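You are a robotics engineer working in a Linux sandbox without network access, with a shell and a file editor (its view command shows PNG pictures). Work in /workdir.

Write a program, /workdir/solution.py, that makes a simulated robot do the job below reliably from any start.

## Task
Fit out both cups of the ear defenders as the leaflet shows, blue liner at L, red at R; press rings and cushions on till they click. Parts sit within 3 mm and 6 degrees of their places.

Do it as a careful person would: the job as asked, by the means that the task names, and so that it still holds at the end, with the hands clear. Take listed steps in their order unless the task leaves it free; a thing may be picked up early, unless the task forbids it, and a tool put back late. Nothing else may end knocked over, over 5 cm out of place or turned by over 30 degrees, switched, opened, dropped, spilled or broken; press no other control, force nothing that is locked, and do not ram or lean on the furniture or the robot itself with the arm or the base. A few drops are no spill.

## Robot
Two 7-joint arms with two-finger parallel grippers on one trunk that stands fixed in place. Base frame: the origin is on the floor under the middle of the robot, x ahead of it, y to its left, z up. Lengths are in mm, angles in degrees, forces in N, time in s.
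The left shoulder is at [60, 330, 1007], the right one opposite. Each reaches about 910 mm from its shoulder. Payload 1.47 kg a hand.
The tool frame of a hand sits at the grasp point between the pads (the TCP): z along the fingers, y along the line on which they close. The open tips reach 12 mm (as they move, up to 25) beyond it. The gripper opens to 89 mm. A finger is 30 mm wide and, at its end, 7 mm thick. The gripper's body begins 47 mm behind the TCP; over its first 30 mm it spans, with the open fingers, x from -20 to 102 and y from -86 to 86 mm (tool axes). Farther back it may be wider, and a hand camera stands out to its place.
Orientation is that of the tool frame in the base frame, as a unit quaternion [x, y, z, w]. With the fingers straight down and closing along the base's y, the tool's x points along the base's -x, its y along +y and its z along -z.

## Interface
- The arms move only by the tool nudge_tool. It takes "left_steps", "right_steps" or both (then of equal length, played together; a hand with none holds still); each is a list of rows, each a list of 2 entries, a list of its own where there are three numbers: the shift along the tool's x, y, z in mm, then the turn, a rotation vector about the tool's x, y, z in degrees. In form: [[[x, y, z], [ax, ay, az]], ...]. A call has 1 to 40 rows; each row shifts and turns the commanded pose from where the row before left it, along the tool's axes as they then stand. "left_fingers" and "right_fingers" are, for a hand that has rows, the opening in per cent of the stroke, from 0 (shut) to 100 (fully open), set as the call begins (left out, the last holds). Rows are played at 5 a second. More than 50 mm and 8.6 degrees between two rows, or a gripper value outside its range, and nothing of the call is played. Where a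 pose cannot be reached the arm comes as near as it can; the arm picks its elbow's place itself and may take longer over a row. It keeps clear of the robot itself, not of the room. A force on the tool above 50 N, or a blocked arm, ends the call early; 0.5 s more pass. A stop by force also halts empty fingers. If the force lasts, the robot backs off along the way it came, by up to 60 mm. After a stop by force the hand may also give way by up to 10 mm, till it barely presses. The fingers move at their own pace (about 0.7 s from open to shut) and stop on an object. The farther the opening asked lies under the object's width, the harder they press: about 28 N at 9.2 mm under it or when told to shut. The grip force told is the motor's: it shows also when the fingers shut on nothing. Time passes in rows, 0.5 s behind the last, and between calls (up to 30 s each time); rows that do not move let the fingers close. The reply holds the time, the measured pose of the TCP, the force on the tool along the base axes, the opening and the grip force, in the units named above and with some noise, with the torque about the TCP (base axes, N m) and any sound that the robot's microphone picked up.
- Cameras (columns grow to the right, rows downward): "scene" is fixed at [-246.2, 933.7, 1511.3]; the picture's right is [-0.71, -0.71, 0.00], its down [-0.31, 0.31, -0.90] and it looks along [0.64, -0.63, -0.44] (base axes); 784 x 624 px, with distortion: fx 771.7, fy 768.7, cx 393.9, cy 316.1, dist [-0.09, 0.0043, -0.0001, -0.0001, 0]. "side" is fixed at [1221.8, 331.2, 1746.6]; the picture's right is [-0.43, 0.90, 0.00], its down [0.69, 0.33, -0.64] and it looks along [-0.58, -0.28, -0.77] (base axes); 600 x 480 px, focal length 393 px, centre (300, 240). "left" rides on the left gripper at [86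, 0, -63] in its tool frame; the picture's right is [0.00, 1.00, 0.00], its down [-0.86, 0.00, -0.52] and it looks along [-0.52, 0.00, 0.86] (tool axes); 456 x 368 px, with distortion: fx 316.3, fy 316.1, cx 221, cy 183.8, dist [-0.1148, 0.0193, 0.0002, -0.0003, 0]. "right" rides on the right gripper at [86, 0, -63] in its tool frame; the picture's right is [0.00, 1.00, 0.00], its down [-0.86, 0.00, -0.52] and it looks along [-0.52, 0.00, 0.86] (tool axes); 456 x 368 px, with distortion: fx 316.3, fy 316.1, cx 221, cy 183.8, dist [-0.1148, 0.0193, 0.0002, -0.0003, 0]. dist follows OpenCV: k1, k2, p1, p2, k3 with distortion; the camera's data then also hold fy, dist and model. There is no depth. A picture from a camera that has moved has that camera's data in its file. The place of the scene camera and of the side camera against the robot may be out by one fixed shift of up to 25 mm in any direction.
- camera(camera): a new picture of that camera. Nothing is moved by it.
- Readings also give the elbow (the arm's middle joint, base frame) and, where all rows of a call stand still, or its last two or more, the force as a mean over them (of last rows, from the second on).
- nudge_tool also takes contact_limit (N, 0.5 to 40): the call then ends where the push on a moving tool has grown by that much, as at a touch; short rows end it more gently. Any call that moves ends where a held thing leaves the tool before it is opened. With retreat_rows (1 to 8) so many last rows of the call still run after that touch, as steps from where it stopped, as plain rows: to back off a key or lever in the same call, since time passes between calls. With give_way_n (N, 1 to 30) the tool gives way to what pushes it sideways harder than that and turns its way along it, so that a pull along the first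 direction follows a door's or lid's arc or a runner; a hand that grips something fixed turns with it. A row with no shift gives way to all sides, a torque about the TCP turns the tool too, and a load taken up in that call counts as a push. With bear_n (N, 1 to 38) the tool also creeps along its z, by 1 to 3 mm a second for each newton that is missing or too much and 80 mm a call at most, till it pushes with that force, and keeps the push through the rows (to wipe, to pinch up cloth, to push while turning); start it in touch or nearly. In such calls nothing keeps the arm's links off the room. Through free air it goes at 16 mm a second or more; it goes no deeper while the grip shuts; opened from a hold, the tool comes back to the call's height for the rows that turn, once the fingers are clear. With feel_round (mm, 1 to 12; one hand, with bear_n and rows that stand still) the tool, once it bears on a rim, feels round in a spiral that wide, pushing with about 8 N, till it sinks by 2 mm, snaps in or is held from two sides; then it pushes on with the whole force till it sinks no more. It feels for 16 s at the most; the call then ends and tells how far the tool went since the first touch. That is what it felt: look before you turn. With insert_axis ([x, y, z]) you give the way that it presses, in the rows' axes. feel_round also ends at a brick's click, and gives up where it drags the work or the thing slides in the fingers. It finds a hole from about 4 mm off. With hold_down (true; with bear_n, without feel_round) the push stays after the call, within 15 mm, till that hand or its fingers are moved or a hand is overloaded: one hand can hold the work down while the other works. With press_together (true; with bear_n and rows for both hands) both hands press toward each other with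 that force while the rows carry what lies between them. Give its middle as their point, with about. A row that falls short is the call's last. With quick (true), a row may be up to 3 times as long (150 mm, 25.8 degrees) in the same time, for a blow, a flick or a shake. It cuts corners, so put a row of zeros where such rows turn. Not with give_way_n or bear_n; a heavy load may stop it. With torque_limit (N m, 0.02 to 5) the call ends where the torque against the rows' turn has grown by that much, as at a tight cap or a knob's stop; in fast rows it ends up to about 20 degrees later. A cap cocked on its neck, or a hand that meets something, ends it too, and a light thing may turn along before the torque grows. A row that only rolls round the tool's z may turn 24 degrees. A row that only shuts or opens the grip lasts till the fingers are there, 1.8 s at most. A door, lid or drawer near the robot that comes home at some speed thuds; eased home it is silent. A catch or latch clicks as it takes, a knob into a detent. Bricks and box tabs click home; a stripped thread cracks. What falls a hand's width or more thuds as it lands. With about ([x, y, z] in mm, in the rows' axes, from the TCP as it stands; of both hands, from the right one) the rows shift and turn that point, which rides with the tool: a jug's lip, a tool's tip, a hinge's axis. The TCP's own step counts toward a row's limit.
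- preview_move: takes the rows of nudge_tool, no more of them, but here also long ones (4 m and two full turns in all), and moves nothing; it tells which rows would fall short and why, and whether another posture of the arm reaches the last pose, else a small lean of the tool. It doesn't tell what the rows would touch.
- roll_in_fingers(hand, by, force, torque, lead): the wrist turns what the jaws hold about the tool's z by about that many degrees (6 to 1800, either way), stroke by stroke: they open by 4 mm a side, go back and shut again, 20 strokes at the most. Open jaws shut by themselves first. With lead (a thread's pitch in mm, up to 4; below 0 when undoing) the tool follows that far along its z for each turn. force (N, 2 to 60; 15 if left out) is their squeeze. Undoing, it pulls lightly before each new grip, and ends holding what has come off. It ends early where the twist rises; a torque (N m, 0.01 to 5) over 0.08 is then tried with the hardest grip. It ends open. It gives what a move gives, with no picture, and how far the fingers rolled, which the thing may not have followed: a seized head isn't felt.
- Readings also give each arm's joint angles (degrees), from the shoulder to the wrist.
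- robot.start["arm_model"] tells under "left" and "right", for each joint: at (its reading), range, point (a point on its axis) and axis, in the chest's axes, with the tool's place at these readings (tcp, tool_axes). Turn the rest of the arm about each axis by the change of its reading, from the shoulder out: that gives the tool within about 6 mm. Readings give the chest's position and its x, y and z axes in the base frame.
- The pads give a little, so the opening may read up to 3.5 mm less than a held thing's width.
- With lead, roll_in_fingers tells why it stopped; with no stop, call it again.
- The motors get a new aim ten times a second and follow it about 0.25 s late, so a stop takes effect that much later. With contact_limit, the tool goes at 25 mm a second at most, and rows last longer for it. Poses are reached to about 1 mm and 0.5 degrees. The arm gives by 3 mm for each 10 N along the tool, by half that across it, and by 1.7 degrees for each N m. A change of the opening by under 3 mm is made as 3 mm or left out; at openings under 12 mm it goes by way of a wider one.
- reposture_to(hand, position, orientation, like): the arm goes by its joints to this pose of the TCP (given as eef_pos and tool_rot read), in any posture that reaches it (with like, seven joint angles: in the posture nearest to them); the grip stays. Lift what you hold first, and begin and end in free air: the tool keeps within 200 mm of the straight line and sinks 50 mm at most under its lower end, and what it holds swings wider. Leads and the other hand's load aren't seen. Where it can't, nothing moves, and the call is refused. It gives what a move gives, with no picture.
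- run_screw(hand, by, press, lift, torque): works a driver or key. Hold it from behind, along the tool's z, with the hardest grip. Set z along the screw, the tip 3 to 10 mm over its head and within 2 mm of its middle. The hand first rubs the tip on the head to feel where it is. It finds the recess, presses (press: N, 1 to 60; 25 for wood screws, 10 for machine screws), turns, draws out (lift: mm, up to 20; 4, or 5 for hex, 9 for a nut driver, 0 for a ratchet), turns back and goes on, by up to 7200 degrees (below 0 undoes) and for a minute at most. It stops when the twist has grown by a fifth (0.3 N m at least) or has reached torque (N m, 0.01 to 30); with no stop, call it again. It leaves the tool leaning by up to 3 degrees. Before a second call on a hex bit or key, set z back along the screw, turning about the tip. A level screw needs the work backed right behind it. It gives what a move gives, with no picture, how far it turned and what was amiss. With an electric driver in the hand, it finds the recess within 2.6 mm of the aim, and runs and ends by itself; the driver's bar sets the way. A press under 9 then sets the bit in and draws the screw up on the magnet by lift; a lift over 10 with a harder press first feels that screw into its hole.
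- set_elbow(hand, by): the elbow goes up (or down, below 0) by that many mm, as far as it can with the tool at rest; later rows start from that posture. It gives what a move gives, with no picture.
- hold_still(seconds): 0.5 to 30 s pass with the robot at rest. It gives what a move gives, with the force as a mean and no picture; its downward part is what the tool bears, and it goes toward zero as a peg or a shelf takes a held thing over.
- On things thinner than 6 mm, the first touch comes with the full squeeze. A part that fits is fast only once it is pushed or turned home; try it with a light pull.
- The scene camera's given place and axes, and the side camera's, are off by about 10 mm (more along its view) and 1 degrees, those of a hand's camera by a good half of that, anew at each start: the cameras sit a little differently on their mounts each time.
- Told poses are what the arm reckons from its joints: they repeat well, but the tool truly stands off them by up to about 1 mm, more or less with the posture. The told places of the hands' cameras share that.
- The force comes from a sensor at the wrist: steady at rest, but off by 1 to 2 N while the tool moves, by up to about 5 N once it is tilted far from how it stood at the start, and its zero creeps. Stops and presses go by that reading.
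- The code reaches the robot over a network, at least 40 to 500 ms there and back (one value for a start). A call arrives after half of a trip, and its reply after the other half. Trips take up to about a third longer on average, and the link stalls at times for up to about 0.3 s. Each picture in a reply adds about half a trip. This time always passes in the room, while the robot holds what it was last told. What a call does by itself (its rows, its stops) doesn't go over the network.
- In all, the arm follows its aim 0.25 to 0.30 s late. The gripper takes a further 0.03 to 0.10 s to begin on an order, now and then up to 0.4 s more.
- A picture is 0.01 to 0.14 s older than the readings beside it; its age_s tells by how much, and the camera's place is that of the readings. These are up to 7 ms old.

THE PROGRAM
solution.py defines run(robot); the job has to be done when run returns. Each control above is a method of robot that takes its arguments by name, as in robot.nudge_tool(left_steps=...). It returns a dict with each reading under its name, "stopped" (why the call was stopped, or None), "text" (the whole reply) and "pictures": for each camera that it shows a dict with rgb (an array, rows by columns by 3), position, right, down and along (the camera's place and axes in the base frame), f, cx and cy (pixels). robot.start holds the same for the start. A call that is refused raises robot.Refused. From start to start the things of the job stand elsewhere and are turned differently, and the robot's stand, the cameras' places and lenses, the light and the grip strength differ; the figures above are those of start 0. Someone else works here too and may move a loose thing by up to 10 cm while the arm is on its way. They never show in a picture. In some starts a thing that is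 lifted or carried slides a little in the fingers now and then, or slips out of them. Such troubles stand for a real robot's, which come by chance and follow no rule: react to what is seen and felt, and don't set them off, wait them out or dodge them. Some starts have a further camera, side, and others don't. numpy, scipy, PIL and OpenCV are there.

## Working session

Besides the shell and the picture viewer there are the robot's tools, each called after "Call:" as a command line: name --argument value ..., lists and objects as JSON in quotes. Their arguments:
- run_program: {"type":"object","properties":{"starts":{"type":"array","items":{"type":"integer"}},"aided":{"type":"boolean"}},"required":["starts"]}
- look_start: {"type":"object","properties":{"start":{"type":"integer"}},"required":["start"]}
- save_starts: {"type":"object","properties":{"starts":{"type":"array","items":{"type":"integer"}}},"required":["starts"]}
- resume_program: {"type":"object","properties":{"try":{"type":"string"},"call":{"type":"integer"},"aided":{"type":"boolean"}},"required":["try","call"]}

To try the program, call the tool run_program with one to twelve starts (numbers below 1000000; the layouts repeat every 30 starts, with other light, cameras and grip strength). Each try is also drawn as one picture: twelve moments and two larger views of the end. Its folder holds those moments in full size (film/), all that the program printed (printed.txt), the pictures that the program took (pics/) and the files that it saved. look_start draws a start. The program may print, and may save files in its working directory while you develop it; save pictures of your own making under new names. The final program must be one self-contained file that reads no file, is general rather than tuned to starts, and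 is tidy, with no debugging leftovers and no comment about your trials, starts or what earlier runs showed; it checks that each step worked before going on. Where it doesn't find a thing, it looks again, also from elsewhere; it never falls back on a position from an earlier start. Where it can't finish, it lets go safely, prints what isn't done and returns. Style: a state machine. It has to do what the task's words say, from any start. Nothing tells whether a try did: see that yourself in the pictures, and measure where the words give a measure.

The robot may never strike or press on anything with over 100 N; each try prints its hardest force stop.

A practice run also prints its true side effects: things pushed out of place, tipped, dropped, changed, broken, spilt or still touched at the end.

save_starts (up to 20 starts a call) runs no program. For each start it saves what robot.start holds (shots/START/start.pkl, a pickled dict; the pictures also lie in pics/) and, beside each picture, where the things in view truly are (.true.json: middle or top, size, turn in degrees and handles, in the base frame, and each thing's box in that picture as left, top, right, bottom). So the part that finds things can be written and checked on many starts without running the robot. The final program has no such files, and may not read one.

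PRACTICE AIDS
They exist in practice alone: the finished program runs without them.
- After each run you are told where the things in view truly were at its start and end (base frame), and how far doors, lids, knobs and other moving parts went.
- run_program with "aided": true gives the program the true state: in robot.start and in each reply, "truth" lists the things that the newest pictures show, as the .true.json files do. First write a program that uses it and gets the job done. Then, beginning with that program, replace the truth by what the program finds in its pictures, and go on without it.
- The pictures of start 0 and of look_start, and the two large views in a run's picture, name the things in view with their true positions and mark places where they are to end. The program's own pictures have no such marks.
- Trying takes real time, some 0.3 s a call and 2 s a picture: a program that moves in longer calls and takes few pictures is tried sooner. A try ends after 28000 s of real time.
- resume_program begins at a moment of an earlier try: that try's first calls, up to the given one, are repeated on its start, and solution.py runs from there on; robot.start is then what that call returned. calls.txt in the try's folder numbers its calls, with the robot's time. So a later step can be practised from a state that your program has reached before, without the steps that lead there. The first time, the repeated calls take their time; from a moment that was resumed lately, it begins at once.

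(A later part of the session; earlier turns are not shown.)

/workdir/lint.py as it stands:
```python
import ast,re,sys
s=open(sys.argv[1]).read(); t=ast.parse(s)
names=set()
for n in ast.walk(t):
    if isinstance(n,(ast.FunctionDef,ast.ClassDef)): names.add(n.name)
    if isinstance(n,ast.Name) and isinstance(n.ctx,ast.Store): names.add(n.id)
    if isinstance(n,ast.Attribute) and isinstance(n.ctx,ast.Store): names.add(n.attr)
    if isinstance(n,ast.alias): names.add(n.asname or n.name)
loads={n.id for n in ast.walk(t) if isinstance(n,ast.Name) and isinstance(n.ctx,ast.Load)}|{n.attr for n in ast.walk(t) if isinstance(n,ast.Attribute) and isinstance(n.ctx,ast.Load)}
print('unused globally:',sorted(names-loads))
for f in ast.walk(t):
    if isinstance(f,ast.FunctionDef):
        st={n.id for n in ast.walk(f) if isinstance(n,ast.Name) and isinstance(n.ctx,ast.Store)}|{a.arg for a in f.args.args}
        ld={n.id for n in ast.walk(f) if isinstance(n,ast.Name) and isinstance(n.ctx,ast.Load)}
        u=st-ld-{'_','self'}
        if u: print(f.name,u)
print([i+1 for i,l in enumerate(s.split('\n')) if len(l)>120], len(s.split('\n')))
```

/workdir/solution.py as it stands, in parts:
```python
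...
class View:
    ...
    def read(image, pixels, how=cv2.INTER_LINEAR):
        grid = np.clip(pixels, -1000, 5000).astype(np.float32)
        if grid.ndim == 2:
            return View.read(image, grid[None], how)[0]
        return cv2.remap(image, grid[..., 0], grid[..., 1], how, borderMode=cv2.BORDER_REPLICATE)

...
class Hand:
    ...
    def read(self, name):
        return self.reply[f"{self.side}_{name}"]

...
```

```bash
cd /workdir && cat src/e_hand.py src/f_plan.py
```

```text
# ---------------------------------------------------------------- moving

FINGER_HALF_WIDTH = 15.0
LEANS = (20, 25, 30, 35, 40, 45)     # the fingers lean outward no more than the reach needs
SPARE_REACH = 15.0
CLEAR = TABLE + HIGHEST + 12         # empty fingers travel above this height
STRAIGHT_ARM = [0, 10, 0, 120, 0, 30, 0]     # joint angles, with nothing rolled
STILL = [[0.0, 0.0, 0.0], [0.0, 0.0, 0.0]]


def hand_axes(heading, lean):
    """Fingers down, the camera's side toward the heading, and leaning that way."""
    return turn("z", heading) @ turn("x", 180) @ turn("y", lean)


def corner(opening):
    """The lowest corner of leaning fingers, midway between them, in the tool's frame."""
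    return np.array([-FINGER_HALF_WIDTH, 0.0, finger_length(opening)])


def tips_at(point, heading, lean, opening):
    axes = hand_axes(heading, lean)
    return Pose(point - axes @ corner(opening), axes)


class Hand:
    """One arm with its gripper and camera."""

    def __init__(self, robot, side):
        self.robot, self.side, self.reply = robot, side, robot.start
        self.told_mount = self.pose.inverse() @ camera_pose(robot.start["pictures"][side])
        self.mount = self.told_mount
        self.snaps = 0
        model = robot.start["arm_model"][side]
        joints = np.array(model["point"])
        self.shoulder = joints[1] + robot.start["chest position"]
        self.span = np.linalg.norm(joints[3] - joints[1]) + np.linalg.norm(joints[4] - joints[3])
        fingers, to_tool = np.array(model["tool_axes"])[2], model["tcp"] - joints[4]
        self.wrist_length = abs(to_tool @ fingers)
        self.wrist_offset = np.linalg.norm(np.cross(to_tool, fingers))
        self.roll_sense = math.copysign(1.0, model["axis"][6][2])
        self.outward = math.copysign(1.0, self.shoulder[1])
        self.rest_pose = Pose(self.shoulder + [560, 40 * self.outward, -70], hand_axes(0, LEANS[0]))

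    def read(self, name):
        return self.reply[f"{self.side}_{name}"]

    @property
    def pose(self):
        return Pose(self.read("eef_pos"), Rotation.from_quat(self.read("tool_rot")).as_matrix())

    @property
    def opening(self):
        return float(np.clip(self.read("opening"), 0.0, STROKE))

    @property
    def tips(self):
        return self.pose(corner(self.opening))

    @property
    def holds(self):
        return self.read("grasp_force") > 0.7 and self.opening > 5

    @property
    def wound_up(self):
        """Whether upper arm or forearm have rolled so far that the arm may run into its stops."""
        joints = self.read("joint angles")
        return abs(joints[2]) > 60 or abs(joints[4]) > 75

    @property
    def elbow_swing(self):
        """How far the elbow stands out of the upright plane through shoulder and wrist."""
        aside = np.cross(UP, self.pose((0, 0, -self.wrist_length)) - self.shoulder)
        return abs((self.read("elbow") - self.shoulder) @ aside) / np.linalg.norm(aside)

    def spare_reach(self, tips, heading, lean):
        """How far the arm is from full stretch with its finger tips at these points."""
        heading, lean = np.radians(heading), math.radians(lean)
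        ahead = np.stack([np.cos(heading), np.sin(heading), 0 * heading], -1)
        fingers = math.sin(lean) * ahead - math.cos(lean) * UP
        across = math.cos(lean) * ahead + math.sin(lean) * UP
        wrist = tips + FINGER_HALF_WIDTH * across - (self.wrist_length + 20) * fingers - self.shoulder
        along = (wrist * fingers).sum(-1)
        aside = np.sqrt((wrist * wrist).sum(-1) - along * along) - self.wrist_offset
        return self.span - np.hypot(along, aside)

    def wrist_twist(self, tips, heading):
        """How far the heading lies from the way that the arm reaches out to these points."""
        arm = tips - self.shoulder
        return np.abs(wrap(heading - np.degrees(np.arctan2(arm[..., 1], arm[..., 0]))))

    def can_work(self, tips, heading, lean):
        """Whether the arm can work with its finger tips at these points and above them."""
        able = (self.wrist_twist(tips, heading) < (105 if lean < 20 else 55)) & (np.abs(wrap(heading)) < 110)
        for rise in (0, 70):
            able &= self.spare_reach(tips + UP * rise, heading, lean) > SPARE_REACH
        return able

    def lean_for(self, *places, leans=LEANS):
        """The first lean at which the arm can work at all of these poses, or None."""
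        return next((lean for lean in leans if all(self.can_work(place.p, place.yaw, lean) for place in places)), None)

    def eye_on(self, point, distance, heading=0.0):
        """The pose from which the camera has the point in the middle of its picture."""
        for lean in LEANS:
            axes = hand_axes(heading, lean)
            pose = Pose(point - axes @ self.mount((0, 0, distance)), axes)
            if self.spare_reach(pose(corner(50)), heading, lean) > SPARE_REACH:
                break
        return pose

    def play(self, rows, opening=None, **options):
        order = {f"{self.side}_steps": rows, **options}
        if opening is not None:
            order[f"{self.side}_fingers"] = float(np.clip(100 * opening / STROKE, 0, 100))
        self.reply = self.robot.nudge_tool(**order)
        self.snaps += "snap" in str(self.reply.get("heard"))
        return self.reply["stopped"]

    def move(self, *goals, pace=35.0, opening=None, **options):
        """Go through the poses in straight lines; gives the reason if the move was stopped."""
        rows, here = [], self.pose
        for goal in goals:
            shift, swing = goal.p - here.p, spin_of(here.R.T @ goal.R)
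            count = max(1, math.ceil(np.linalg.norm(shift) / pace), math.ceil(np.linalg.norm(swing) / 7))
            for i in range(count):
                axes = here.R @ spin(swing * i / count)
                rows.append([(axes.T @ shift / count).tolist(), (swing / count).tolist()])
            here = goal
        rows += [STILL] * 2
        for i in range(0, len(rows), 40):
            if self.play(rows[i:i + 40], opening, **options):
                break
        return self.reply["stopped"]

    def is_at(self, goal, within):
        off = self.pose.inverse() @ goal
        return np.linalg.norm(off.p) <= within and np.linalg.norm(spin_of(off.R)) < 0.5 + within / 2

    def go(self, *goals, within=3.0, **options):
        """Move, and make up for what is left over; tells whether the hand got there."""
        goal = goals[-1]
        stopped = self.move(*goals, **options)
        if not stopped and not self.is_at(goal, within) and self.is_at(goal, 15):
            stopped = self.move(goal, pace=10)
        return not stopped and self.is_at(goal, within + 1)

    def rise_to(self, height, pace=20.0):
        """Lift the finger tips straight up to that height, unless they are above it."""
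        for _ in range(3):
            if height - self.tips[2] < 3 or not self.move(self.pose.shifted(UP * (height - self.tips[2])), pace=pace):
                break

    def raise_elbow(self):
        """Keep the elbow up: left alone, it drifts out to the side, where a wall may be."""
        if self.elbow_swing > 50:
            with suppress(self.robot.Refused):
                self.reply = self.robot.set_elbow(hand=self.side, by=120)

    def cross(self, goal, **options):
        """Travel above everything to a pose in free air; tells whether the hand got there.

        An arm that falls short has a second go from its rest; one that meets something stays there.
        """
        self.rise_to(CLEAR)
        self.raise_elbow()
        if self.go(goal, **options):
            return True
        struck = "force" in str(self.reply["stopped"])
        self.rest()
        return not struck and self.go(goal, **options)

    def sink(self, depth, force=4.0, pace=4.0):
        """Go straight down by up to depth; tells whether something pushed back on the way."""
        return bool(self.move(self.pose.shifted(-UP * depth), pace=pace, contact_limit=force))

    def bear(self, force):
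        """Push straight down with that force, from a touch."""
        self.play([STILL] * 12, bear_n=force, insert_axis=(self.pose.R.T @ -UP).tolist())

    def come_down(self, goal, opening):
        """Travel to above a pose and lower the hand to it with care; tells whether it got there."""
        rise = max(0.0, CLEAR - goal(corner(opening))[2])
        return (self.cross(goal.shifted(UP * rise), opening=opening, within=1.5)
                and not self.sink(self.pose.p[2] - goal.p[2], pace=5))

    def grip(self, opening):
        self.play([STILL] * 3, opening)

    def take_hold(self, opening):
        """Shut the fingers to that opening, and ease them for as long as they chatter on what they hold."""
        for ease in (0, 3.5, 7):
            self.grip(opening + ease)
            width, force = self.opening, self.read("grasp_force")
            self.play([STILL])
            if abs(self.opening - width) < 1 and abs(self.read("grasp_force") - force) < 2:
                break

    def turn_out(self):
        """Roll the hand half round, so that its camera is on the far side, and take it to its rest."""
        way = -math.copysign(1.0, self.read("joint angles")[6]) * self.roll_sense
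        self.raise_elbow()
        start = self.pose
        halfway = [start.p[0], *(start.p[1:] + self.rest_pose.p[1:]) / 2]
        self.go(Pose(halfway, hand_axes(start.yaw + 90 * way, 0)), self.rest_pose)
        self.rest()

    def rest(self):
        """Withdraw to in front of the shoulder, and there unwind the arm if it needs it."""
        if not self.is_at(self.rest_pose, 5):
            self.rise_to(CLEAR + 30)
            self.raise_elbow()
            self.go(self.rest_pose)
        self.raise_elbow()
        if self.wound_up or not self.is_at(self.rest_pose, 5):
            self.reply = self.robot.reposture_to(
                hand=self.side, position=self.rest_pose.p.tolist(),
                orientation=Rotation.from_matrix(self.rest_pose.R).as_quat().tolist(), like=STRAIGHT_ARM)

    def look(self):
        picture = self.robot.camera(camera=self.side)["pictures"][self.side]
        # The camera's axes are told more finely than the tool's.
        tool = Pose(self.pose.p, camera_pose(picture).R @ self.told_mount.R.T)
        return View(picture, tool, self.opening, self.mount)

    def look_at(self, point, distance, heading=0.0, opening=STROKE):
        self.cross(self.eye_on(point, distance, heading), opening=opening)
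        return self.look()


# ---------------------------------------------------------------- planning

def on_table(x, y):
    return np.array([x, y, TABLE])


@dataclass
class Grip:
    """A way to take a part."""
    hand: Hand
    style: tuple                 # how the planner came by it
    tool: Pose                   # in the part's frame
    way_in: np.ndarray           # the direction from which the hand comes
    opening: float
    shut: float
    cost: float


class GripPlanner:
    """Finds the ways to take a part for which the fingers have room."""

    TWISTS = range(-90, 91, 15)                      # of the hand against the part
    ALONGS = (-8, 4, 16, 22, 28, -22, -36, -48)      # of the fingers' lowest corner, from the part's middle
    RISES = (0, 3, -7)                               # of that corner, over its usual height
    PLAIN = ("sides", 0, -8, 0)                      # the one grip in which a part is set on its cup
    MOST_ROLL = 30.0
    WALL = 19.0                                      # from a ring's or cushion's side to its hole
    OFFS = np.arange(-4.0, 15.0)                     # of a finger from the part

    # Points on the outside of a finger, and under the gripper's body, from the finger's tip.
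    FINGER = np.array([(x, y, -up) for x in np.linspace(-FINGER_HALF_WIDTH, FINGER_HALF_WIDTH, 5)
                       for y, up in ((0, 0), (3.5, 0), (7, 0), (8.5, 10), (10, 20), (14, 35), (26, 50))])
    BODY = np.array([(x, y, -68) for x in (-20, 20, 60, 100) for y in np.linspace(-80, 80, 9)])

    def __init__(self, kind, part, relief):
        self.kind, self.part, self.relief = kind, part, relief
        self.edge = oval(kind.length / 2, kind.width / 2, 0, 180)

    def grips(self, hand, cup):
        return filter(None, itertools.chain(self.side_grips(hand, cup), self.face_grips(hand)))

    def side_grips(self, hand, cup):
        """Grips that close in the part's plane. Those along it lean as far as the cup needs, too."""
        for twist in self.TWISTS:
            frame = Pose.level(0, 0, 0, twist)
            x, y, z = (self.part @ frame).R[:, 1]
            heading, roll = math.degrees(math.atan2(-x, y)), math.degrees(math.asin(z))
            place = Pose.level(*self.part.p, heading)
            lean = twist == 0 and hand.lean_for(place, cup) or hand.lean_for(place, leans=(*LEANS, 12))
            if lean is None or abs(roll) > self.MOST_ROLL:
                continue
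            upright = turn("z", heading) @ turn("x", roll)
            axes = (self.part @ frame).R.T @ upright @ hand_axes(0, lean)
            ahead = math.copysign(1.0, axes[0, 2])
            for along, rise in itertools.product(self.ALONGS, self.RISES):
                lowest = np.array([ahead * along, 0, self.kind.hold + rise])
                tips = frame @ Pose(lowest + ahead * FINGER_HALF_WIDTH * axes[:, 0], axes)
                for name, faces, width, cost in self.holds(tips, abs(twist) <= 15 and along == self.ALONGS[0]):
                    style = (name, twist, along, rise)
                    cost += 10 * (style != self.PLAIN) + 0.08 * abs(twist) + 0.2 * abs(roll) + 3 * (rise != 0)
                    shut = width - self.kind.squeeze * max(1.0, width / self.kind.width) ** 1.5
                    yield self.lay_out(hand, style, tips, upright[:, 2], faces, width, shut, cost)

    def holds(self, tips, over_hole):
        """What fingers with their tips there can close on, as its name, faces, width and cost."""
        firm, brushed = (self.between(tips, self.edge[:, :3] + UP * self.kind.height * share) for share in (0.62, 1))
        if firm is None or brushed is None:
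            return
        slope = 1 - np.min((self.edge[firm[0], 3:5] @ tips.R[:2, 1]) ** 2)
        low, high = min(firm[1][0], brushed[1][0]), max(firm[1][1], brushed[1][1])
        width = float(np.ptp(firm[1]))
        if slope < 0.4:
            yield "sides", (low, high), width, 20 * (1 + self.kind.clicks) * slope + high - low - width
        if self.kind.clicks and over_hole:
            yield "left wall", (low, low + self.WALL), self.WALL, 0.0
            yield "right wall", (high - self.WALL, high), self.WALL, 0.0

    def face_grips(self, hand):
        """Grips on the two faces of a part that leans steeply, at its raised edge."""
        kind, part, normal = self.kind, self.part, self.part.R[:, 2]
        heading = wrap(math.degrees(math.atan2(normal[1], normal[0])) + 90, 180)
        lean = hand.lean_for(Pose.level(*part.p, heading), leans=(12, *LEANS))
        if lean is None or part.tilt < self.MOST_ROLL:
            return
        body = np.vstack([self.edge[:, :3] * scale + UP * z
                          for scale in np.linspace(0.3, 1, 15) for z in (0, kind.height)])
        top = max(part(kind.outline * [1, 1, 0.5]), key=lambda point: point[2])
        side = math.copysign(1.0, normal @ turn("z", heading)[:, 1])
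        for roll, depth in itertools.product((10, 20, self.MOST_ROLL), (19, 15, 11, 8)):
            upright = turn("z", heading) @ turn("x", side * roll)
            tips = part.inverse() @ Pose(top - upright[:, 2] * depth, upright @ hand_axes(0, lean))
            cost = 12 + 0.15 * abs(90 - part.tilt - roll) + 0.5 * (19 - depth)
            yield self.lay_out(hand, ("faces", roll, depth), tips, upright[:, 2], self.between(tips, body)[1],
                               kind.height, max(0.0, kind.height - 12), cost)

    @staticmethod
    def between(tips, points):
        """Of the points that lie between the fingers, the two outermost: their numbers and places; or None."""
        local = tips.inverse()(points)
        covered = np.flatnonzero((np.abs(local[:, 0]) < FINGER_HALF_WIDTH) & (local[:, 2] < 0))
        if len(covered) < 4:
            return None
        ends = covered[[local[covered, 1].argmin(), local[covered, 1].argmax()]]
        return ends, local[ends, 1]

    def lay_out(self, hand, style, tips, way_in, faces, width, shut, cost):
        """The grip whose fingers close on these faces, or None if they have no room on the way in."""
        span, length = faces[1] - faces[0], finger_length(width if self.kind is RING else shut)
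        gaps = []
        for face, side in zip(faces, (-1, 1)):
            shifts = np.column_stack([0 * self.OFFS, face + side * self.OFFS,
                                      finger_length(span + 2 * self.OFFS) - length])
            points = (self.part @ tips)(self.FINGER * [1, side, 1] + shifts[:, None])
            blocked = np.any([self.relief.leeway(points + back * way_in) < 1 for back in (0, 12, 25)], axis=(0, 2))
            gaps.append(min(self.OFFS[blocked].min(initial=self.OFFS[-1]) - 0.5, STROKE - span))
        offs = np.clip(0.4 * np.array(gaps), 1.2, 5.5)
        tool = tips @ Pose((0, (sum(faces) - offs[0] + offs[1]) / 2, -length))
        if min(gaps) < 1.5 or self.relief.leeway((self.part @ tool)(self.BODY + UP * length)).min() < 4:
            return None
        cost += sum(0.25 * max(10 - gap, 0) ** 2 for gap in gaps)
        return Grip(hand, style, tool, way_in, float(span + offs.sum()), shut, float(cost))


class SlidePlanner:
    """Plans how to slide the defenders by their band till they face the robot, within both arms' reach.

    It works on a grid of the poses (x, y, heading) round the present one.
    """

    SHIFTS = (np.arange(-260, 41, 10.0), np.arange(-160, 161, 10.0), np.arange(-132, 133, 6.0))
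    GRIPS = (-63, -42, -21, 0, 21, 42, 63)       # round the band from its crown
    GRIP_HEIGHT = TRAY_RIM + 2
    FINGERS = [(x, y, 0) for x in (0, 13, 26) for y in (-22, 22)]    # the places that open fingers take up

    def __init__(self, hands, defenders, room, edge):
        self.hands, self.defenders, self.room, self.edge = hands, defenders, room, edge
        self.start = tuple(int(np.abs(shifts).argmin()) for shifts in self.SHIFTS)
        dx, dy, dyaw = np.meshgrid(*self.SHIFTS, indexing="ij")
        self.x, self.y, self.yaw = defenders.p[0] + dx, defenders.p[1] + dy, defenders.yaw + dyaw
        self.effort = np.hypot(np.hypot(dx, dy), dyaw)

    def placed(self, x, y, z):
        """Where a point of the defenders is in each of the grid's poses."""
        cos, sin = np.cos(np.radians(self.yaw)), np.sin(np.radians(self.yaw))
        return np.stack([self.x + cos * x - sin * y, self.y + sin * x + cos * y, 0 * cos + TABLE + z], -1)

    def awkwardness(self, lean, spare, heading):
        """By how much the cups lie too far for that lean, and the defenders are turned too much."""
        least = np.min([hand.spare_reach(self.placed(CUP_X, side * CUP_Y, z), self.yaw, lean)
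                        for hand in self.hands for side in (1, -1) for z in (CUP_RIM, CUP_RIM + 70)], axis=0)
        return np.maximum(spare - least, 0) + np.maximum(np.abs(wrap(self.yaw)) - heading, 0)

    def is_needed(self):
        return self.awkwardness(30, SPARE_REACH + 3, 25)[self.start] > 0

    def clearance(self, room):
        """How far the defenders keep from things, as room tells them, and from hanging over the table's edge."""
        least = np.inf
        for x, y, _ in np.vstack(defenders_tops()):
            points = self.placed(x, y, 0)
            overhang = 40 if x < BAND_X - 10 else 0
            least = np.minimum(least, np.minimum(room(points), points[..., 0] - self.edge + overhang))
        return least

    def grips(self):
        """All ways to hold the band: hand, grip in the defenders' frame, lean, and where it serves."""
        for hand, angle, flip, lean in itertools.product(self.hands, self.GRIPS, (90, -90), (12, 30)):
            grip = Pose.level(BAND_X, 0, self.GRIP_HEIGHT, angle) @ Pose.level(-BAND_RADIUS, 0, 0, flip)
            grip = grip @ Pose((-12, 0, 0))
            tips, heading = self.placed(*grip.p), self.yaw + grip.yaw
            serves = hand.can_work(tips, heading, lean)
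            if serves[self.start] and self.room((self.defenders @ grip)(self.FINGERS)).min() > 4:
                yield hand, grip, lean, serves, hand.wrist_twist(tips, heading)

    def plan(self, leave_free=None):
        """The hand, grip and lean, and the defenders' poses on the way; None if nothing is to be won.

        The aim is a handy pose or, if the outline of an area is given, any workable one that leaves it free.
        """
        clearance = self.clearance(self.room)
        free = clearance >= min(6.0, clearance[self.start])
        cost = 0.03 * self.effort + 0.7 * np.maximum(16 - clearance, 0)
        if leave_free is None:
            cost += self.awkwardness(20, SPARE_REACH + 8, 6)
        else:
            cost += 3 * self.awkwardness(30, SPARE_REACH + 6, 20)
            cost += 2 * np.maximum(12 - self.clearance(Relief([leave_free]).room), 0)
        best = cost[self.start] - 3, None
        for hand, grip, lean, serves, twist in self.grips():
            regions = ndimage.label(free & serves, np.ones((3, 3, 3)))[0]
            allowed = regions == regions[self.start]
            total = np.where(allowed, cost + 0.02 * (twist + twist[self.start] + lean), np.inf)
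            if total.min() < best[0]:
                best = total.min(), (hand, grip, lean, allowed, np.unravel_index(total.argmin(), total.shape))
        if best[1] is None:
            return None
        hand, grip, lean, allowed, goal = best[1]
        cells = self.way(goal, np.where(allowed, 1 + 0.5 * np.maximum(16 - clearance, 0), np.inf))
        return hand, grip, lean, [Pose.level(self.x[c], self.y[c], TABLE, self.yaw[c]) for c in cells]

    def way(self, goal, toll):
        """The cheapest chain of cells from the start to the goal, given what each costs to enter."""
        steps = np.array(list(np.ndindex(3, 3, 3))) - 1
        queue, came_from = [(0.0, self.start, None)], {}
        while goal not in came_from:
            spent, cell, before = heapq.heappop(queue)
            if cell in came_from:
                continue
            came_from[cell] = before
            for step in steps[((steps + cell >= 0) & (steps + cell < toll.shape)).all(axis=1)]:
                after = tuple(step + cell)
                if after not in came_from and np.isfinite(toll[after]):
                    heapq.heappush(queue, (spent + toll[after] * math.hypot(*step), after, cell))
        cells = [goal]
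        while came_from[cells[-1]] != self.start:
            cells.append(came_from[cells[-1]])
        return cells[::-1]
```

```bash
cd /workdir && wc src/g_job.py && sed -n 1,330p src/g_job.py
```

```text
  574  3133 28354 src/g_job.py
# ---------------------------------------------------------------- the job

class Stuck(Exception):
    """The job can't go on."""


class Job:
    """The state machine. A state does one thing, checks it, and gives the next state."""

    MOST_VISITS = 12             # to one state within one step
    BENCH_X = 660.0              # the middle of what the arms can work on
    TIGHT = 36.0                 # a grip that costs more than this is a poor one
    FAR, NEAR = 370.0, 195.0     # the camera's distances for an overview and for a close look

    def __init__(self, robot):
        self.robot = robot
        self.hands = [Hand(robot, "left"), Hand(robot, "right")]
        self.hand = self.hands[0]    # the one at work; the other one rests
        self.trays = []
        self.loose = []              # (kind, pose) of the parts that lie about
        self.defenders = None
        self.measured_by = None      # the hand that last saw them from close by
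        self.sides = {}              # the side of the defenders that each letter is on
        self.done = 0                # how many of the steps
        self.begin_step()

    def begin_step(self):
        self.part = None             # where this step's part was last seen lying
        self.grip = None             # the grip that it was last taken in
        self.in_hand = None          # its pose in the tool's frame while it is held
        self.on_cup = False
        self.presses, self.pressed_home = 0, False
        self.tried = []              # (place, style) of the grips that led nowhere
        self.visits = Counter()

    def run(self):
        state = self.prepare
        try:
            while state:
                self.visits[state.__name__] += 1
                if self.visits[state.__name__] > self.MOST_VISITS:
                    raise Stuck(f"'{state.__name__}' fails again and again")
                state = state()
        except (Stuck, self.robot.Refused) as trouble:
            self.give_up(trouble)

    # ------------------------------------------------------------ what is known

    @property
    def kind(self):
        return STEPS[self.done][0]

    def cup(self, letter=None):
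        """A cup's frame on the table; of this step's cup, if no letter is given."""
        return self.defenders @ Pose((CUP_X, self.sides[letter or STEPS[self.done][1]] * CUP_Y, 0))

    def last_in(self, letter=None):
        """The kind of part that last went home in a cup, or None."""
        kinds = [kind for kind, where in STEPS[:self.done] if where == (letter or STEPS[self.done][1])]
        return kinds[-1] if kinds else None

    def mouth(self, letter=None):
        """How high a cup stands now."""
        last = self.last_in(letter)
        return max(CUP_RIM, last.seat + last.height if last else 0)

    def looks(self):
        """What the defenders should show now."""
        steps = STEPS[:self.done + self.on_cup]
        last = {self.sides.get(letter): kind for kind, letter in steps}
        return defenders_shape({side: cup_top(last.get(side)) for side in (1, -1)})

    @property
    def edge(self):
        """The table reaches at least as near to the robot as the trays on it."""
        return min(tray(TRAY.edges[:, :3])[:, 0].min() for tray in self.trays)

    @property
    def span(self):
        """The y of the trays' middles, right and left."""
        ys = [tray.p[1] for tray in self.trays]
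        return min(ys), max(ys)

    def relief(self):
        """All that stands on the bench, except this step's part."""
        letters = sorted(self.sides, key=self.sides.get, reverse=True)
        return Relief([self.defenders(top) for top in defenders_tops([self.mouth(letter) for letter in letters])]
                      + [tray(top) for tray in self.trays for top in tray_tops()]
                      + [pose(kind.outline) for kind, pose in self.bystanders()])

    def is_on_bench(self, point):
        """Whether the point is on, beside or between the trays: behind them other things stand, the leaflet too."""
        tray = min(self.trays, key=lambda tray: abs(tray.p[1] - point[1]))
        behind, outward = point[0] - tray.p[0], (point[1] - tray.p[1]) * np.sign(tray.p[1])
        return point[0] > self.edge - 20 and outward < 170 and behind < (120 if outward > -130 else 185)

    def is_fitted(self, point):
        """Whether the point is in a cup that has a part in it."""
        return any(apart(point, self.cup(letter).p) < 25 for _, letter in STEPS[:self.done])

    def other_parts(self):
        """The middles of the parts that are known to lie flat or to be fitted."""
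        return ([pose((0, 0, kind.height / 2)) for kind, pose in self.loose]
                + [self.cup(letter)((0, 0, kind.seat + kind.height / 2)) for kind, letter in STEPS[:self.done]])

    def at_hand(self):
        """Where parts of this step's kind lie flat."""
        return [pose for kind, pose in self.loose if kind is self.kind and not self.is_fitted(pose.p)]

    def wanted(self, kind):
        """How many parts of that kind are still to be fitted."""
        return sum(kind is other for other, _ in STEPS[self.done:])

    def bystanders(self):
        """The loose parts other than this step's."""
        return [(kind, pose) for kind, pose in self.loose
                if not (self.part and kind is self.kind and apart(pose.p, self.part.p) < 15)]

    def failures(self):
        """The grips that have led nowhere where the part lies, counted by their style."""
        return Counter(style for place, style in self.tried if apart(place, self.part.p) < 10)

    def free_place(self, relief, heading, lean):
        """The roomiest place near by, on or between the trays, that the hand reaches in that attitude."""
        grid = np.array(list(itertools.product(self.edge + np.arange(55, 190, 3.0),
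                                               np.arange(self.span[0] - 60, self.span[1] + 60, 3.0), [TABLE])))
        merit = np.minimum(relief.room(grid), 56) - 0.02 * np.linalg.norm(grid - self.hand.tips, axis=1)
        best = grid[np.argmax(merit - 100 * ~self.hand.can_work(grid, heading, lean))]
        return np.array([*best[:2], relief.height(best)])

    # ------------------------------------------------------------ looking

    def use(self, hand):
        if hand is not self.hand:
            self.hand.rest()
            self.hand = hand
        if hand.wound_up:
            hand.rest()

    def use_nearer_hand(self, point):
        self.use(min(self.hands, key=lambda hand: apart(hand.shoulder, point)))

    def take_stock(self, view):
        """Bring the list of loose parts up to date with a picture, as far as it shows them whole."""
        kept = [(kind, pose) for kind, pose in self.loose if view.share_in_sight(pose(kind.outline)) < 0.9]
        seen = [(kind, pose) for kind, pose in view.parts()
                if self.is_on_bench(pose.p) and not self.is_fitted(pose.p)
                and (view.share_in_sight(pose(kind.outline)) >= 0.9
                     or all(apart(pose.p, other.p) > 10 for _, other in kept))]
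        before = self.bystanders()
        self.loose = seen + [(kind, pose) for kind, pose in kept
                             if all(apart(pose.p, other.p) > 35 for _, other in seen)]
        # A part that shows neither in its place nor in another may lie under something.
        for kind, pose in before:
            known = [other for its_kind, other in self.loose if its_kind is kind]
            if len(known) < self.wanted(kind) and all(apart(pose.p, other.p) > 35 for other in known):
                self.loose.append((kind, pose))

    def overview(self, point):
        """Look down from high up, and note the tray and the parts that show."""
        view = self.hand.look_at(point, self.FAR)
        tray = view.tray()
        if tray and view.share_in_sight(tray(TRAY.edges[:, :3])) > 0.7:
            self.trays = [tray] + [other for other in self.trays if apart(other.p, tray.p) > 200]
        if self.trays:
            self.take_stock(view)
        return view

    def follow_defenders(self, view):
        """Find the defenders where they should be; tells whether they are."""
        pose = view.find_near(self.looks(), [self.defenders], 12, LEVEL)
        if pose:
            self.defenders = pose
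        return bool(pose)

    def defenders_gone(self, view):
        """Whether the picture shows their place, but not them."""
        looks = self.looks()
        return (view.share_in_sight(self.defenders(looks.edges[:, :3])) > 0.6
                and not view.find_near(looks, [self.defenders], 12, LEVEL))

    def see_cup(self):
        """Measure the defenders from close over this step's cup; gives the view, or None if they have gone."""
        view = self.hand.look_at(self.cup()((-12, 0, self.kind.seat)), self.NEAR, self.cup().yaw)
        self.measured_by = self.hand
        return view if self.follow_defenders(view) else None

    def see_held(self, view):
        """Measure how the part sits in the fingers; gives its pose, or None if it doesn't show there."""
        kind, guess = self.kind, view.tool @ self.in_hand
        guesses = [guess.changed(np.array([0, 0, sag, 0, dip, 0])) for sag, dip in ((0, 0), (-4, 0), (0, 9), (0, -9))]
        shape = kind.shape if kind is RING else kind.shape.narrowed(view.opening / kind.width)
        slid = view.fit(shape, guess, SLID, (10, 5, 2.5))[0]
        pose = view.confirm(shape, guess, [slid, view.find_near(shape, guesses, 10, IN_FINGERS)])
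        if pose is None or not self.hand.holds:
            return None
        self.in_hand = view.tool.inverse() @ pose
        return pose

    def see_askew(self, point):
        """Look from two sides for this step's part near the point, however it leans; gives its pose or None."""
        views = [self.hand.look_at(on_table(*point[:2]) + shift, self.NEAR) for shift in ((10, 32, 25), (-30, -32, 25))]
        likeness, pose = find_askew(views, self.kind.shape, point, self.other_parts())
        if likeness < np.clip(self.kind.shape.least, 0.55, 0.66):
            return None
        return pose.shifted(UP * max(0.0, TABLE - pose(self.kind.foot)[:, 2].min()))

    # ------------------------------------------------------------ moving things

    def slide_planner(self, *obstacles):
        others = [tray(TRAY.edges[:, :3]) for tray in self.trays]
        others += [pose(kind.outline) for kind, pose in self.loose
                   if all(apart(pose.p, self.cup(letter).p) > 25 for letter in self.sides)]
        return SlidePlanner(self.hands, self.defenders, Relief([*others, *obstacles]).room, self.edge)

    def slide(self, hand, grip, lean, way):
        """Take the defenders by their band and slide them through these poses."""
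        self.use(hand)
        view = hand.look_at(self.defenders((-15, 0, 0)), 260, np.clip(wrap((self.defenders @ grip).yaw), -30, 30))
        if not self.follow_defenders(view):
            return
        grip = self.defenders @ grip
        if hand.come_down(tips_at(grip.p, grip.yaw, lean, 10), opening=34):
            hand.grip(0)
            if 5 < hand.opening < 16:
                hold = self.defenders.inverse() @ hand.pose
                hand.move(*(pose @ hold for pose in way), pace=20, contact_limit=12)
                slid = hand.pose @ hold.inverse()
                self.defenders = Pose.level(*slid.p[:2], TABLE, slid.yaw)
            hand.grip(30)
        hand.rise_to(CLEAR, pace=15)

    def lift_over(self, relief, poses):
        """Raise the held part till it clears all on its way through these poses; gives its foot's height."""
        now, body = self.hand.pose @ self.in_hand, np.vstack([self.kind.foot * scale for scale in (0.5, 1.08)])
        height = 9 + max(relief.height(np.linspace(a(body), b(body), 30)).max() for a, b in zip([now, *poses], poses))
        self.hand.rise_to(self.hand.tips[2] + height - now(self.kind.foot)[:, 2].min(), pace=12)
        return height

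    # ------------------------------------------------------------ states: getting ready

    def prepare(self):
        for hand in self.hands:
            hand.turn_out()
        return self.survey

    def survey(self):
        """Each hand in turn finds the tray on its side, and from the parts in it how its camera sits."""
        if len(self.trays) >= len(self.hands):
            return self.find_defenders
        self.use(self.hands[len(self.trays)])
        tray = self.calibrate()
        if tray:
            self.overview(on_table(tray.p[0] - 25, tray.p[1]))
        return self.survey

    def calibrate(self):
        """Measure the camera's mount over a tray; gives that tray's rough pose, or None if it didn't work."""
        hand = self.hand
        x, y = ((0, 270), (30, 180), (-40, 350), (50, 350))[(self.visits["survey"] - 1 - len(self.trays)) % 4]
        views = [hand.look_at(on_table(self.BENCH_X + x, y * hand.outward), self.FAR)]
        heights = (-8, 2, 12)
        tray = views[0].tray(heights)
        parts = [(kind, pose) for kind, pose in views[0].parts(heights) if tray and apart(pose.p, tray.p) < 115]
        if len(parts) < 2:
            return None
        for aside, heading in ((55, 0), (0, 38), (0, -38), (-55, 0)):
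            views.append(hand.look_at(on_table(tray.p[0] - 10, tray.p[1] + aside), 230, heading))
        sightings = []
        for view, (number, (kind, pose)) in itertools.product(views, enumerate(parts)):
            guesses = [Pose.level(*pose.p[:2], TABLE + height, pose.yaw) for height in (-8, -2, 4, 10, 16)]
            seen = view.find_near(kind.shape, guesses, 20, (3, 3, 4, 0, 0, 5))
            if seen:
                lying = Pose((*seen.p[:2], TABLE + TRAY_FLOOR), seen.R)
                sightings.append((view, number, lying, view.trace(kind.shape, seen, 2)))
        if len({view for view, *_ in sightings}) < len(views):
            return None
        mount, agreement = solve_mount(hand.told_mount, sightings)
        if agreement < 0.7:
            return None
        hand.mount = mount
        return tray

    def find_defenders(self):
        """Look for the defenders, first where they were last, and read their tags."""
        spots = [on_table(self.BENCH_X + x, y) for x, y in ((20, 0), (-30, 70), (70, -70), (70, 70), (-30, -70))]
        for spot in ([self.defenders.p - [25, 0, 0]] if self.defenders else []) + spots:
            view = self.overview(spot)
            plane, reach = view.ground(0)
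            for _, pose in view.find(self.looks(), [plane], reach, 180, 2.0, LEVEL, 8):
                sides = view.tags(pose)
                if sorted(sides.values()) == [-1, 1] or sides.items() & self.sides.items():
                    self.defenders, self.sides, self.measured_by = pose, self.sides or sides, None
                    return self.arrange
        raise Stuck("the ear defenders are nowhere to be seen")

    def arrange(self):
        """Slide the defenders by their band till they face the robot and both arms reach both cups."""
        planner = self.slide_planner()
        plan = planner.plan() if planner.is_needed() else None
        if plan is None:
            return self.check if self.on_cup else self.choose_part
        self.slide(*plan)
        return self.find_defenders

    # ------------------------------------------------------------ states: fetching a part

    def choose_part(self):
        if self.done == len(STEPS):
            return self.finish
        if not self.at_hand():
            return self.search_part
        self.part = min(self.at_hand(), key=lambda pose: apart(pose.p, self.cup().p))
        self.use_nearer_hand(self.part.p)
        if self.measured_by is not self.hand and not self.see_cup():
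            return self.find_defenders
        return self.approach

    def search_part(self):
        """Look for a part that isn't where it should be: where it was last, on the trays, all over the bench."""
        last = [on_table(*self.part.p[:2])] if self.part else []
        examined = []
        for spots in (last, [tray.p - [25, 0, 0] for tray in self.trays],
                      [on_table(self.edge + 110, y) for y in np.linspace(self.span[0] - 50, self.span[1] + 50, 5)]):
            leads = list(last)
            for spot in sorted(spots, key=lambda spot: apart(spot, self.hand.tips)):
                self.use_nearer_hand(spot)
                view = self.overview(spot)
                if self.defenders_gone(view):
                    return self.find_defenders
```

```bash
cd /workdir && sed -n 331,800p src/g_job.py
```

```text
                if len(self.at_hand()) >= self.wanted(self.kind):
                    return self.choose_part
                leads += [point for point in view.leads(self.kind.shape) if self.is_on_bench(point)
                          and all(apart(point, other) > 20 for other in self.other_parts())][:3]
            for point in leads:
                if all(apart(point, other) > 30 for other in examined):
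                    examined.append(point)
                    self.use_nearer_hand(point)
                    self.part = self.see_askew(point)
                    if self.part:
                        return self.size_up
        if self.at_hand():
            return self.choose_part
        raise Stuck(f"the {self.kind.name} is nowhere to be seen")

    def approach(self):
        """Look at the part from close by, and measure how it lies."""
        kind, expected = self.kind, self.part
        view = self.hand.look_at(expected.p, self.NEAR)
        self.take_stock(view)
        flat = [pose for pose in self.at_hand() if apart(pose.p, expected.p) < 50]
        if flat:
            self.part = flat[0]
            if apart(self.part.p, expected.p) > 15:
                return self.approach
            under = self.relief().height(self.part(kind.foot * 0.93))
            if np.ptp(under) < 1 and under[0] < TABLE + TRAY_FLOOR + 1 and not self.failures():
                self.part = view.fit(kind.shape, Pose.level(*self.part.p[:2], under[0], self.part.yaw), LEVEL)[0]
                return self.pick
            self.loose = self.bystanders()
        askew = self.see_askew(self.part.p)
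        self.part = askew or self.part
        return self.size_up if askew or flat else self.search_part

    def size_up(self):
        """A part that lies on its cup may only need pressing; any other has to be taken."""
        self.on_cup = apart(self.part.p, self.cup().p) < 20 and self.part.tilt < 25
        return self.check if self.on_cup else self.pick

    def pick(self):
        """Take the part: by its two long sides if the fingers have room there, else in some other way."""
        kind, part = self.kind, self.part.facing(0)
        planner, cup = GripPlanner(kind, part, self.relief()), self.cup().shifted(UP * CUP_RIM)
        failures = self.failures()

        def price(grip):
            return grip.cost + 8 * failures[grip.style] + 4 * (grip.hand is not self.hand)

        grip = min((grip for hand in self.hands for grip in planner.grips(hand, cup)), key=price, default=None)
        if (grip is None or price(grip) > self.TIGHT) and self.visits["make_room"] < 3:
            return self.make_room
        if grip is None:
            raise Stuck(f"the fingers find no room round the {kind.name}")
        self.tried.append((part.p, grip.style))
        self.use(grip.hand)
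        hand, self.grip, self.on_cup = self.hand, grip, False
        if not hand.come_down((part @ grip.tool).shifted(grip.way_in * (kind.height + 6)), grip.opening):
            return self.approach
        if part.tilt < 0.1:
            part = hand.look().find_near(kind.shape, [part], 5, LEVEL)
        if part is None:
            return self.search_part
        hand.go((part @ grip.tool).shifted(grip.way_in * (kind.height + 3)), within=1.2)
        if hand.move(part @ grip.tool, pace=3, contact_limit=3):
            return self.approach
        hand.take_hold(grip.shut)
        if not hand.holds:
            hand.grip(grip.opening)
            return self.approach
        self.part, self.in_hand = part, hand.pose.inverse() @ part
        self.loose = self.bystanders()
        if grip.style != GripPlanner.PLAIN or part.tilt > 5:
            return self.put_down
        self.in_hand.p[1] = 0
        self.tried.pop()
        return self.carry

    def make_room(self):
        """Slide the defenders away from a part that lies too close to them for a good grip."""
        outline = self.kind.outline
        plan = self.slide_planner(self.part(outline)).plan(leave_free=self.part(outline * [1, 1.4, 1]))
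        if plan is None:
            return self.pick
        self.slide(*plan)
        self.on_cup = False
        return self.find_defenders

    def put_down(self):
        """Lay the held part in a free place, as level as the grip allows, to take it afresh there."""
        def attitude(heading, roll, lean):
            return Pose(R=turn("z", heading) @ turn("x", roll) @ hand_axes(0, lean))

        def awkwardness(angles):
            held = attitude(*angles) @ self.in_hand
            return held.tilt + 0.3 * max(abs(angles[0]), abs(wrap(held.yaw, 180))) + 0.1 * angles[2]

        hand, relief = self.hand, self.relief()
        heading, roll, lean = min(itertools.product(range(-45, 46, 5), (0, -15, 15, -30, 30), LEANS), key=awkwardness)
        place, tool = self.free_place(relief, heading, lean), attitude(heading, roll, lean)
        held = tool @ self.in_hand
        goal = tool.shifted(place - [*held.p[:2], held(self.kind.foot)[:, 2].min()])
        rise = self.lift_over(relief, [goal @ self.in_hand]) - place[2]
        if hand.holds:
            hand.go(goal.shifted(UP * max(rise, hand.pose.p[2] - goal.p[2])), pace=20)
        if not hand.holds:
            return self.recover
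        hand.sink(hand.pose.p[2] - goal.p[2] - 0.5, force=3)
        hand.grip(STROKE if self.grip.style[0] == "faces" else self.grip.opening)
        self.part, self.in_hand = Pose.level(*place, held.yaw), None
        self.loose.append((self.kind, self.part))
        return self.find_defenders

    # ------------------------------------------------------------ states: fitting it

    def carry(self):
        """Bring the part in low, behind the cups, to where it is in one picture with its own."""
        hand, kind, cup = self.hand, self.kind, self.cup()
        aside = np.clip(self.defenders.inverse()(hand.tips)[1], -CUP_Y - 75, CUP_Y + 75)
        way = [self.defenders @ Pose((CUP_X - 98, aside, 0)), cup @ Pose((-98, 0, 0)), cup @ Pose((-50, 0, 0))]
        rise = self.lift_over(self.relief(), way) - TABLE
        arrived = hand.holds and hand.go(*(pose.shifted(UP * rise) @ self.in_hand.inverse() for pose in way), pace=25)
        view = hand.look()
        held = self.see_held(view)
        if held is None:
            return self.recover
        if not arrived:
            if not hand.reply["stopped"]:
                hand.rest()
            return self.carry
        if held.tilt > 15 or hand.lean_for(cup.shifted(UP * CUP_RIM), leans=[182 - hand.pose.tilt]) is None:
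            return self.recover
        view.hide(held(kind.outline * [1.06, 1.06, 1]))
        top = cup_top(self.last_in())
        seen = view.confirm(top, cup, [view.find_near(top, [cup], 12, (3, 3, 0, 0, 0, 0.3))])
        if seen is None or view.agreement(top, seen) < 0.75:
            return self.recover
        self.defenders = seen @ cup.inverse() @ self.defenders
        return self.set_in

    def set_in(self):
        """Line the part up over the cup, lower it into the mouth and let it go."""
        hand, kind, cup = self.hand, self.kind, self.cup()
        over = cup.shifted(UP * (self.mouth() + 4))
        for _ in range(3):
            goal = over @ self.in_hand.inverse()
            arrived = hand.go(Pose((*goal.p[:2], max(goal.p[2], hand.pose.p[2])), goal.R), goal, pace=15, within=1.2)
            view = hand.look()
            held = self.see_held(view)
            if held is None:
                return self.recover
            view.hide(held(kind.outline * [1.06, 1.06, 1]))
            if held.tilt > 15 or view.agreement(self.looks(), self.defenders) < 0.5:
                return self.recover
            if apart(held.p, over.p) < 1.2 and abs(wrap(held.yaw - over.yaw)) < 2 and held.tilt < 4:
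                break
        else:
            if not arrived:
                return self.recover
        hand.sink(min(held.p[2] - kind.seat - 1, hand.tips[2] - CUP_RIM - 0.8) - TABLE, force=3, pace=2)
        hand.grip(kind.width + 10)
        hand.rise_to(hand.tips[2] + 20, pace=7)
        self.in_hand, self.on_cup, self.presses, self.pressed_home = None, True, 0, False
        return self.check

    def recover(self):
        """Things aren't as they should be: lay the part down if the fingers still feel it, else look for it."""
        if self.in_hand and self.hand.holds:
            # It may hang lower than it did.
            self.hand.rise_to(self.hand.tips[2] + 20, pace=10)
            return self.put_down
        self.in_hand, self.part = None, Pose(on_table(*self.hand.tips[:2]))
        return self.search_part

    def check(self):
        """See how the part sits on its cup."""
        kind, view = self.kind, self.see_cup()
        if view is None:
            return self.find_defenders
        cup = self.cup()
        seat = cup.shifted(UP * (kind.seat + 2 * (kind.clicks and not self.pressed_home)))
        part = view.confirm(kind.shape, seat, [view.find_near(kind.shape, [seat], 6, NEARLY_LEVEL)])
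        part = part or self.see_askew(cup.p)
        if part is None:
            self.on_cup = False
            return self.recover
        self.part = part = part.facing(cup.yaw)
        off = seat.inverse() @ part
        aside, turned = apart(off.p, (0, 0)), abs(off.yaw)
        # Foam that is down at its depth is kept in line by the cup's wall, against which it is hard to measure.
        doubt = 1.0 if kind.clicks else 1.5
        if self.pressed_home and aside < 3 * doubt and turned < 6 * doubt and off.tilt < 6:
            print(f"The {kind.name} is home at {STEPS[self.done][1]}.")
            self.done += 1
            self.begin_step()
            return self.choose_part
        if self.presses < 3 and off.tilt < 25 and (aside < 6 and turned < 10 or part.p[2] < TABLE + self.mouth() - 6):
            return self.press
        return self.pick

    def press(self):
        """Press the part home: foam lightly, till it is felt at its depth; a ring or cushion till it clicks."""
        hand, kind, cup, part = self.hand, self.kind, self.cup(), self.part
        uphill = -(cup.R.T @ part.R[:, 2])[:2] * 200
        if kind.clicks:
            spot, opening = (np.clip(uphill[0], -12, 12) * (self.presses > 0), 0), 46
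        else:
            spot, opening = np.clip(uphill, (-24, -14), (8, 14)), 0
        point = cup((*spot, max(self.mouth(), part(kind.outline)[:, 2].max() - TABLE) + 5))
        lean = hand.lean_for(Pose(point, cup.R), leans=(12, *LEANS)) or LEANS[-1]
        snaps = hand.snaps
        if (hand.come_down(tips_at(point, cup.yaw, lean, opening), opening)
                and hand.sink(hand.tips[2] - TABLE - kind.seat, force=3, pace=2)):
            proud = hand.tips[2] - TABLE - kind.seat - kind.height
            if kind.clicks:
                hand.bear(min(38, 31 + 4 * self.presses))
            elif proud > 1.5:
                hand.bear(5 + 2 * self.presses)
            else:
                self.pressed_home = proud > -5
        hand.rise_to(CLEAR)
        self.presses += 1
        self.pressed_home |= kind.clicks and hand.snaps > snaps
        return self.check

    # ------------------------------------------------------------ states: ending

    def finish(self):
        for hand in self.hands:
            hand.rest()
        print("Both cups are fitted out.")

    def give_up(self, trouble):
        """Lay down what is held, take the hands away, and tell what is left."""
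        print(f"Stopped: {trouble}.")
        print("Not done:", ", ".join(f"{kind.name} at {letter}" for kind, letter in STEPS[self.done:]))
        with suppress(Stuck, self.robot.Refused):
            if self.in_hand and self.hand.holds:
                self.put_down()
        with suppress(self.robot.Refused):
            self.hand.rest()


def run(robot):
    Job(robot).run()
```

```bash
cd /workdir && grep -h "STOP" runs/028_start*/printed.txt | cut -c1-260; cat src/[a-z]_*.py > solution.py; python3 - <<'E'
s=open('/workdir/solution.py').read().rstrip()+"\n"
open('/workdir/solution.py','w').write(s)
E
python3 lint.py solution.py; wc solution.py; tail -5 solution.py; grep -n -i -E "print\(|open\(|pickle|truth|debug|trial|start [0-9]" solution.py; cp solution.py old/final_v17.py
```

```text
unused globally: ['_', '__call__', '__init__', '__matmul__']
[] 1696
 1695 10068 83823 solution.py
            self.hand.rest()


def run(robot):
    Job(robot).run()
1643:            print(f"The {kind.name} is home at {STEPS[self.done][1]}.")
1681:        print("Both cups are fitted out.")
1685:        print(f"Stopped: {trouble}.")
1686:        print("Not done:", ", ".join(f"{kind.name} at {letter}" for kind, letter in STEPS[self.done:]))
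```

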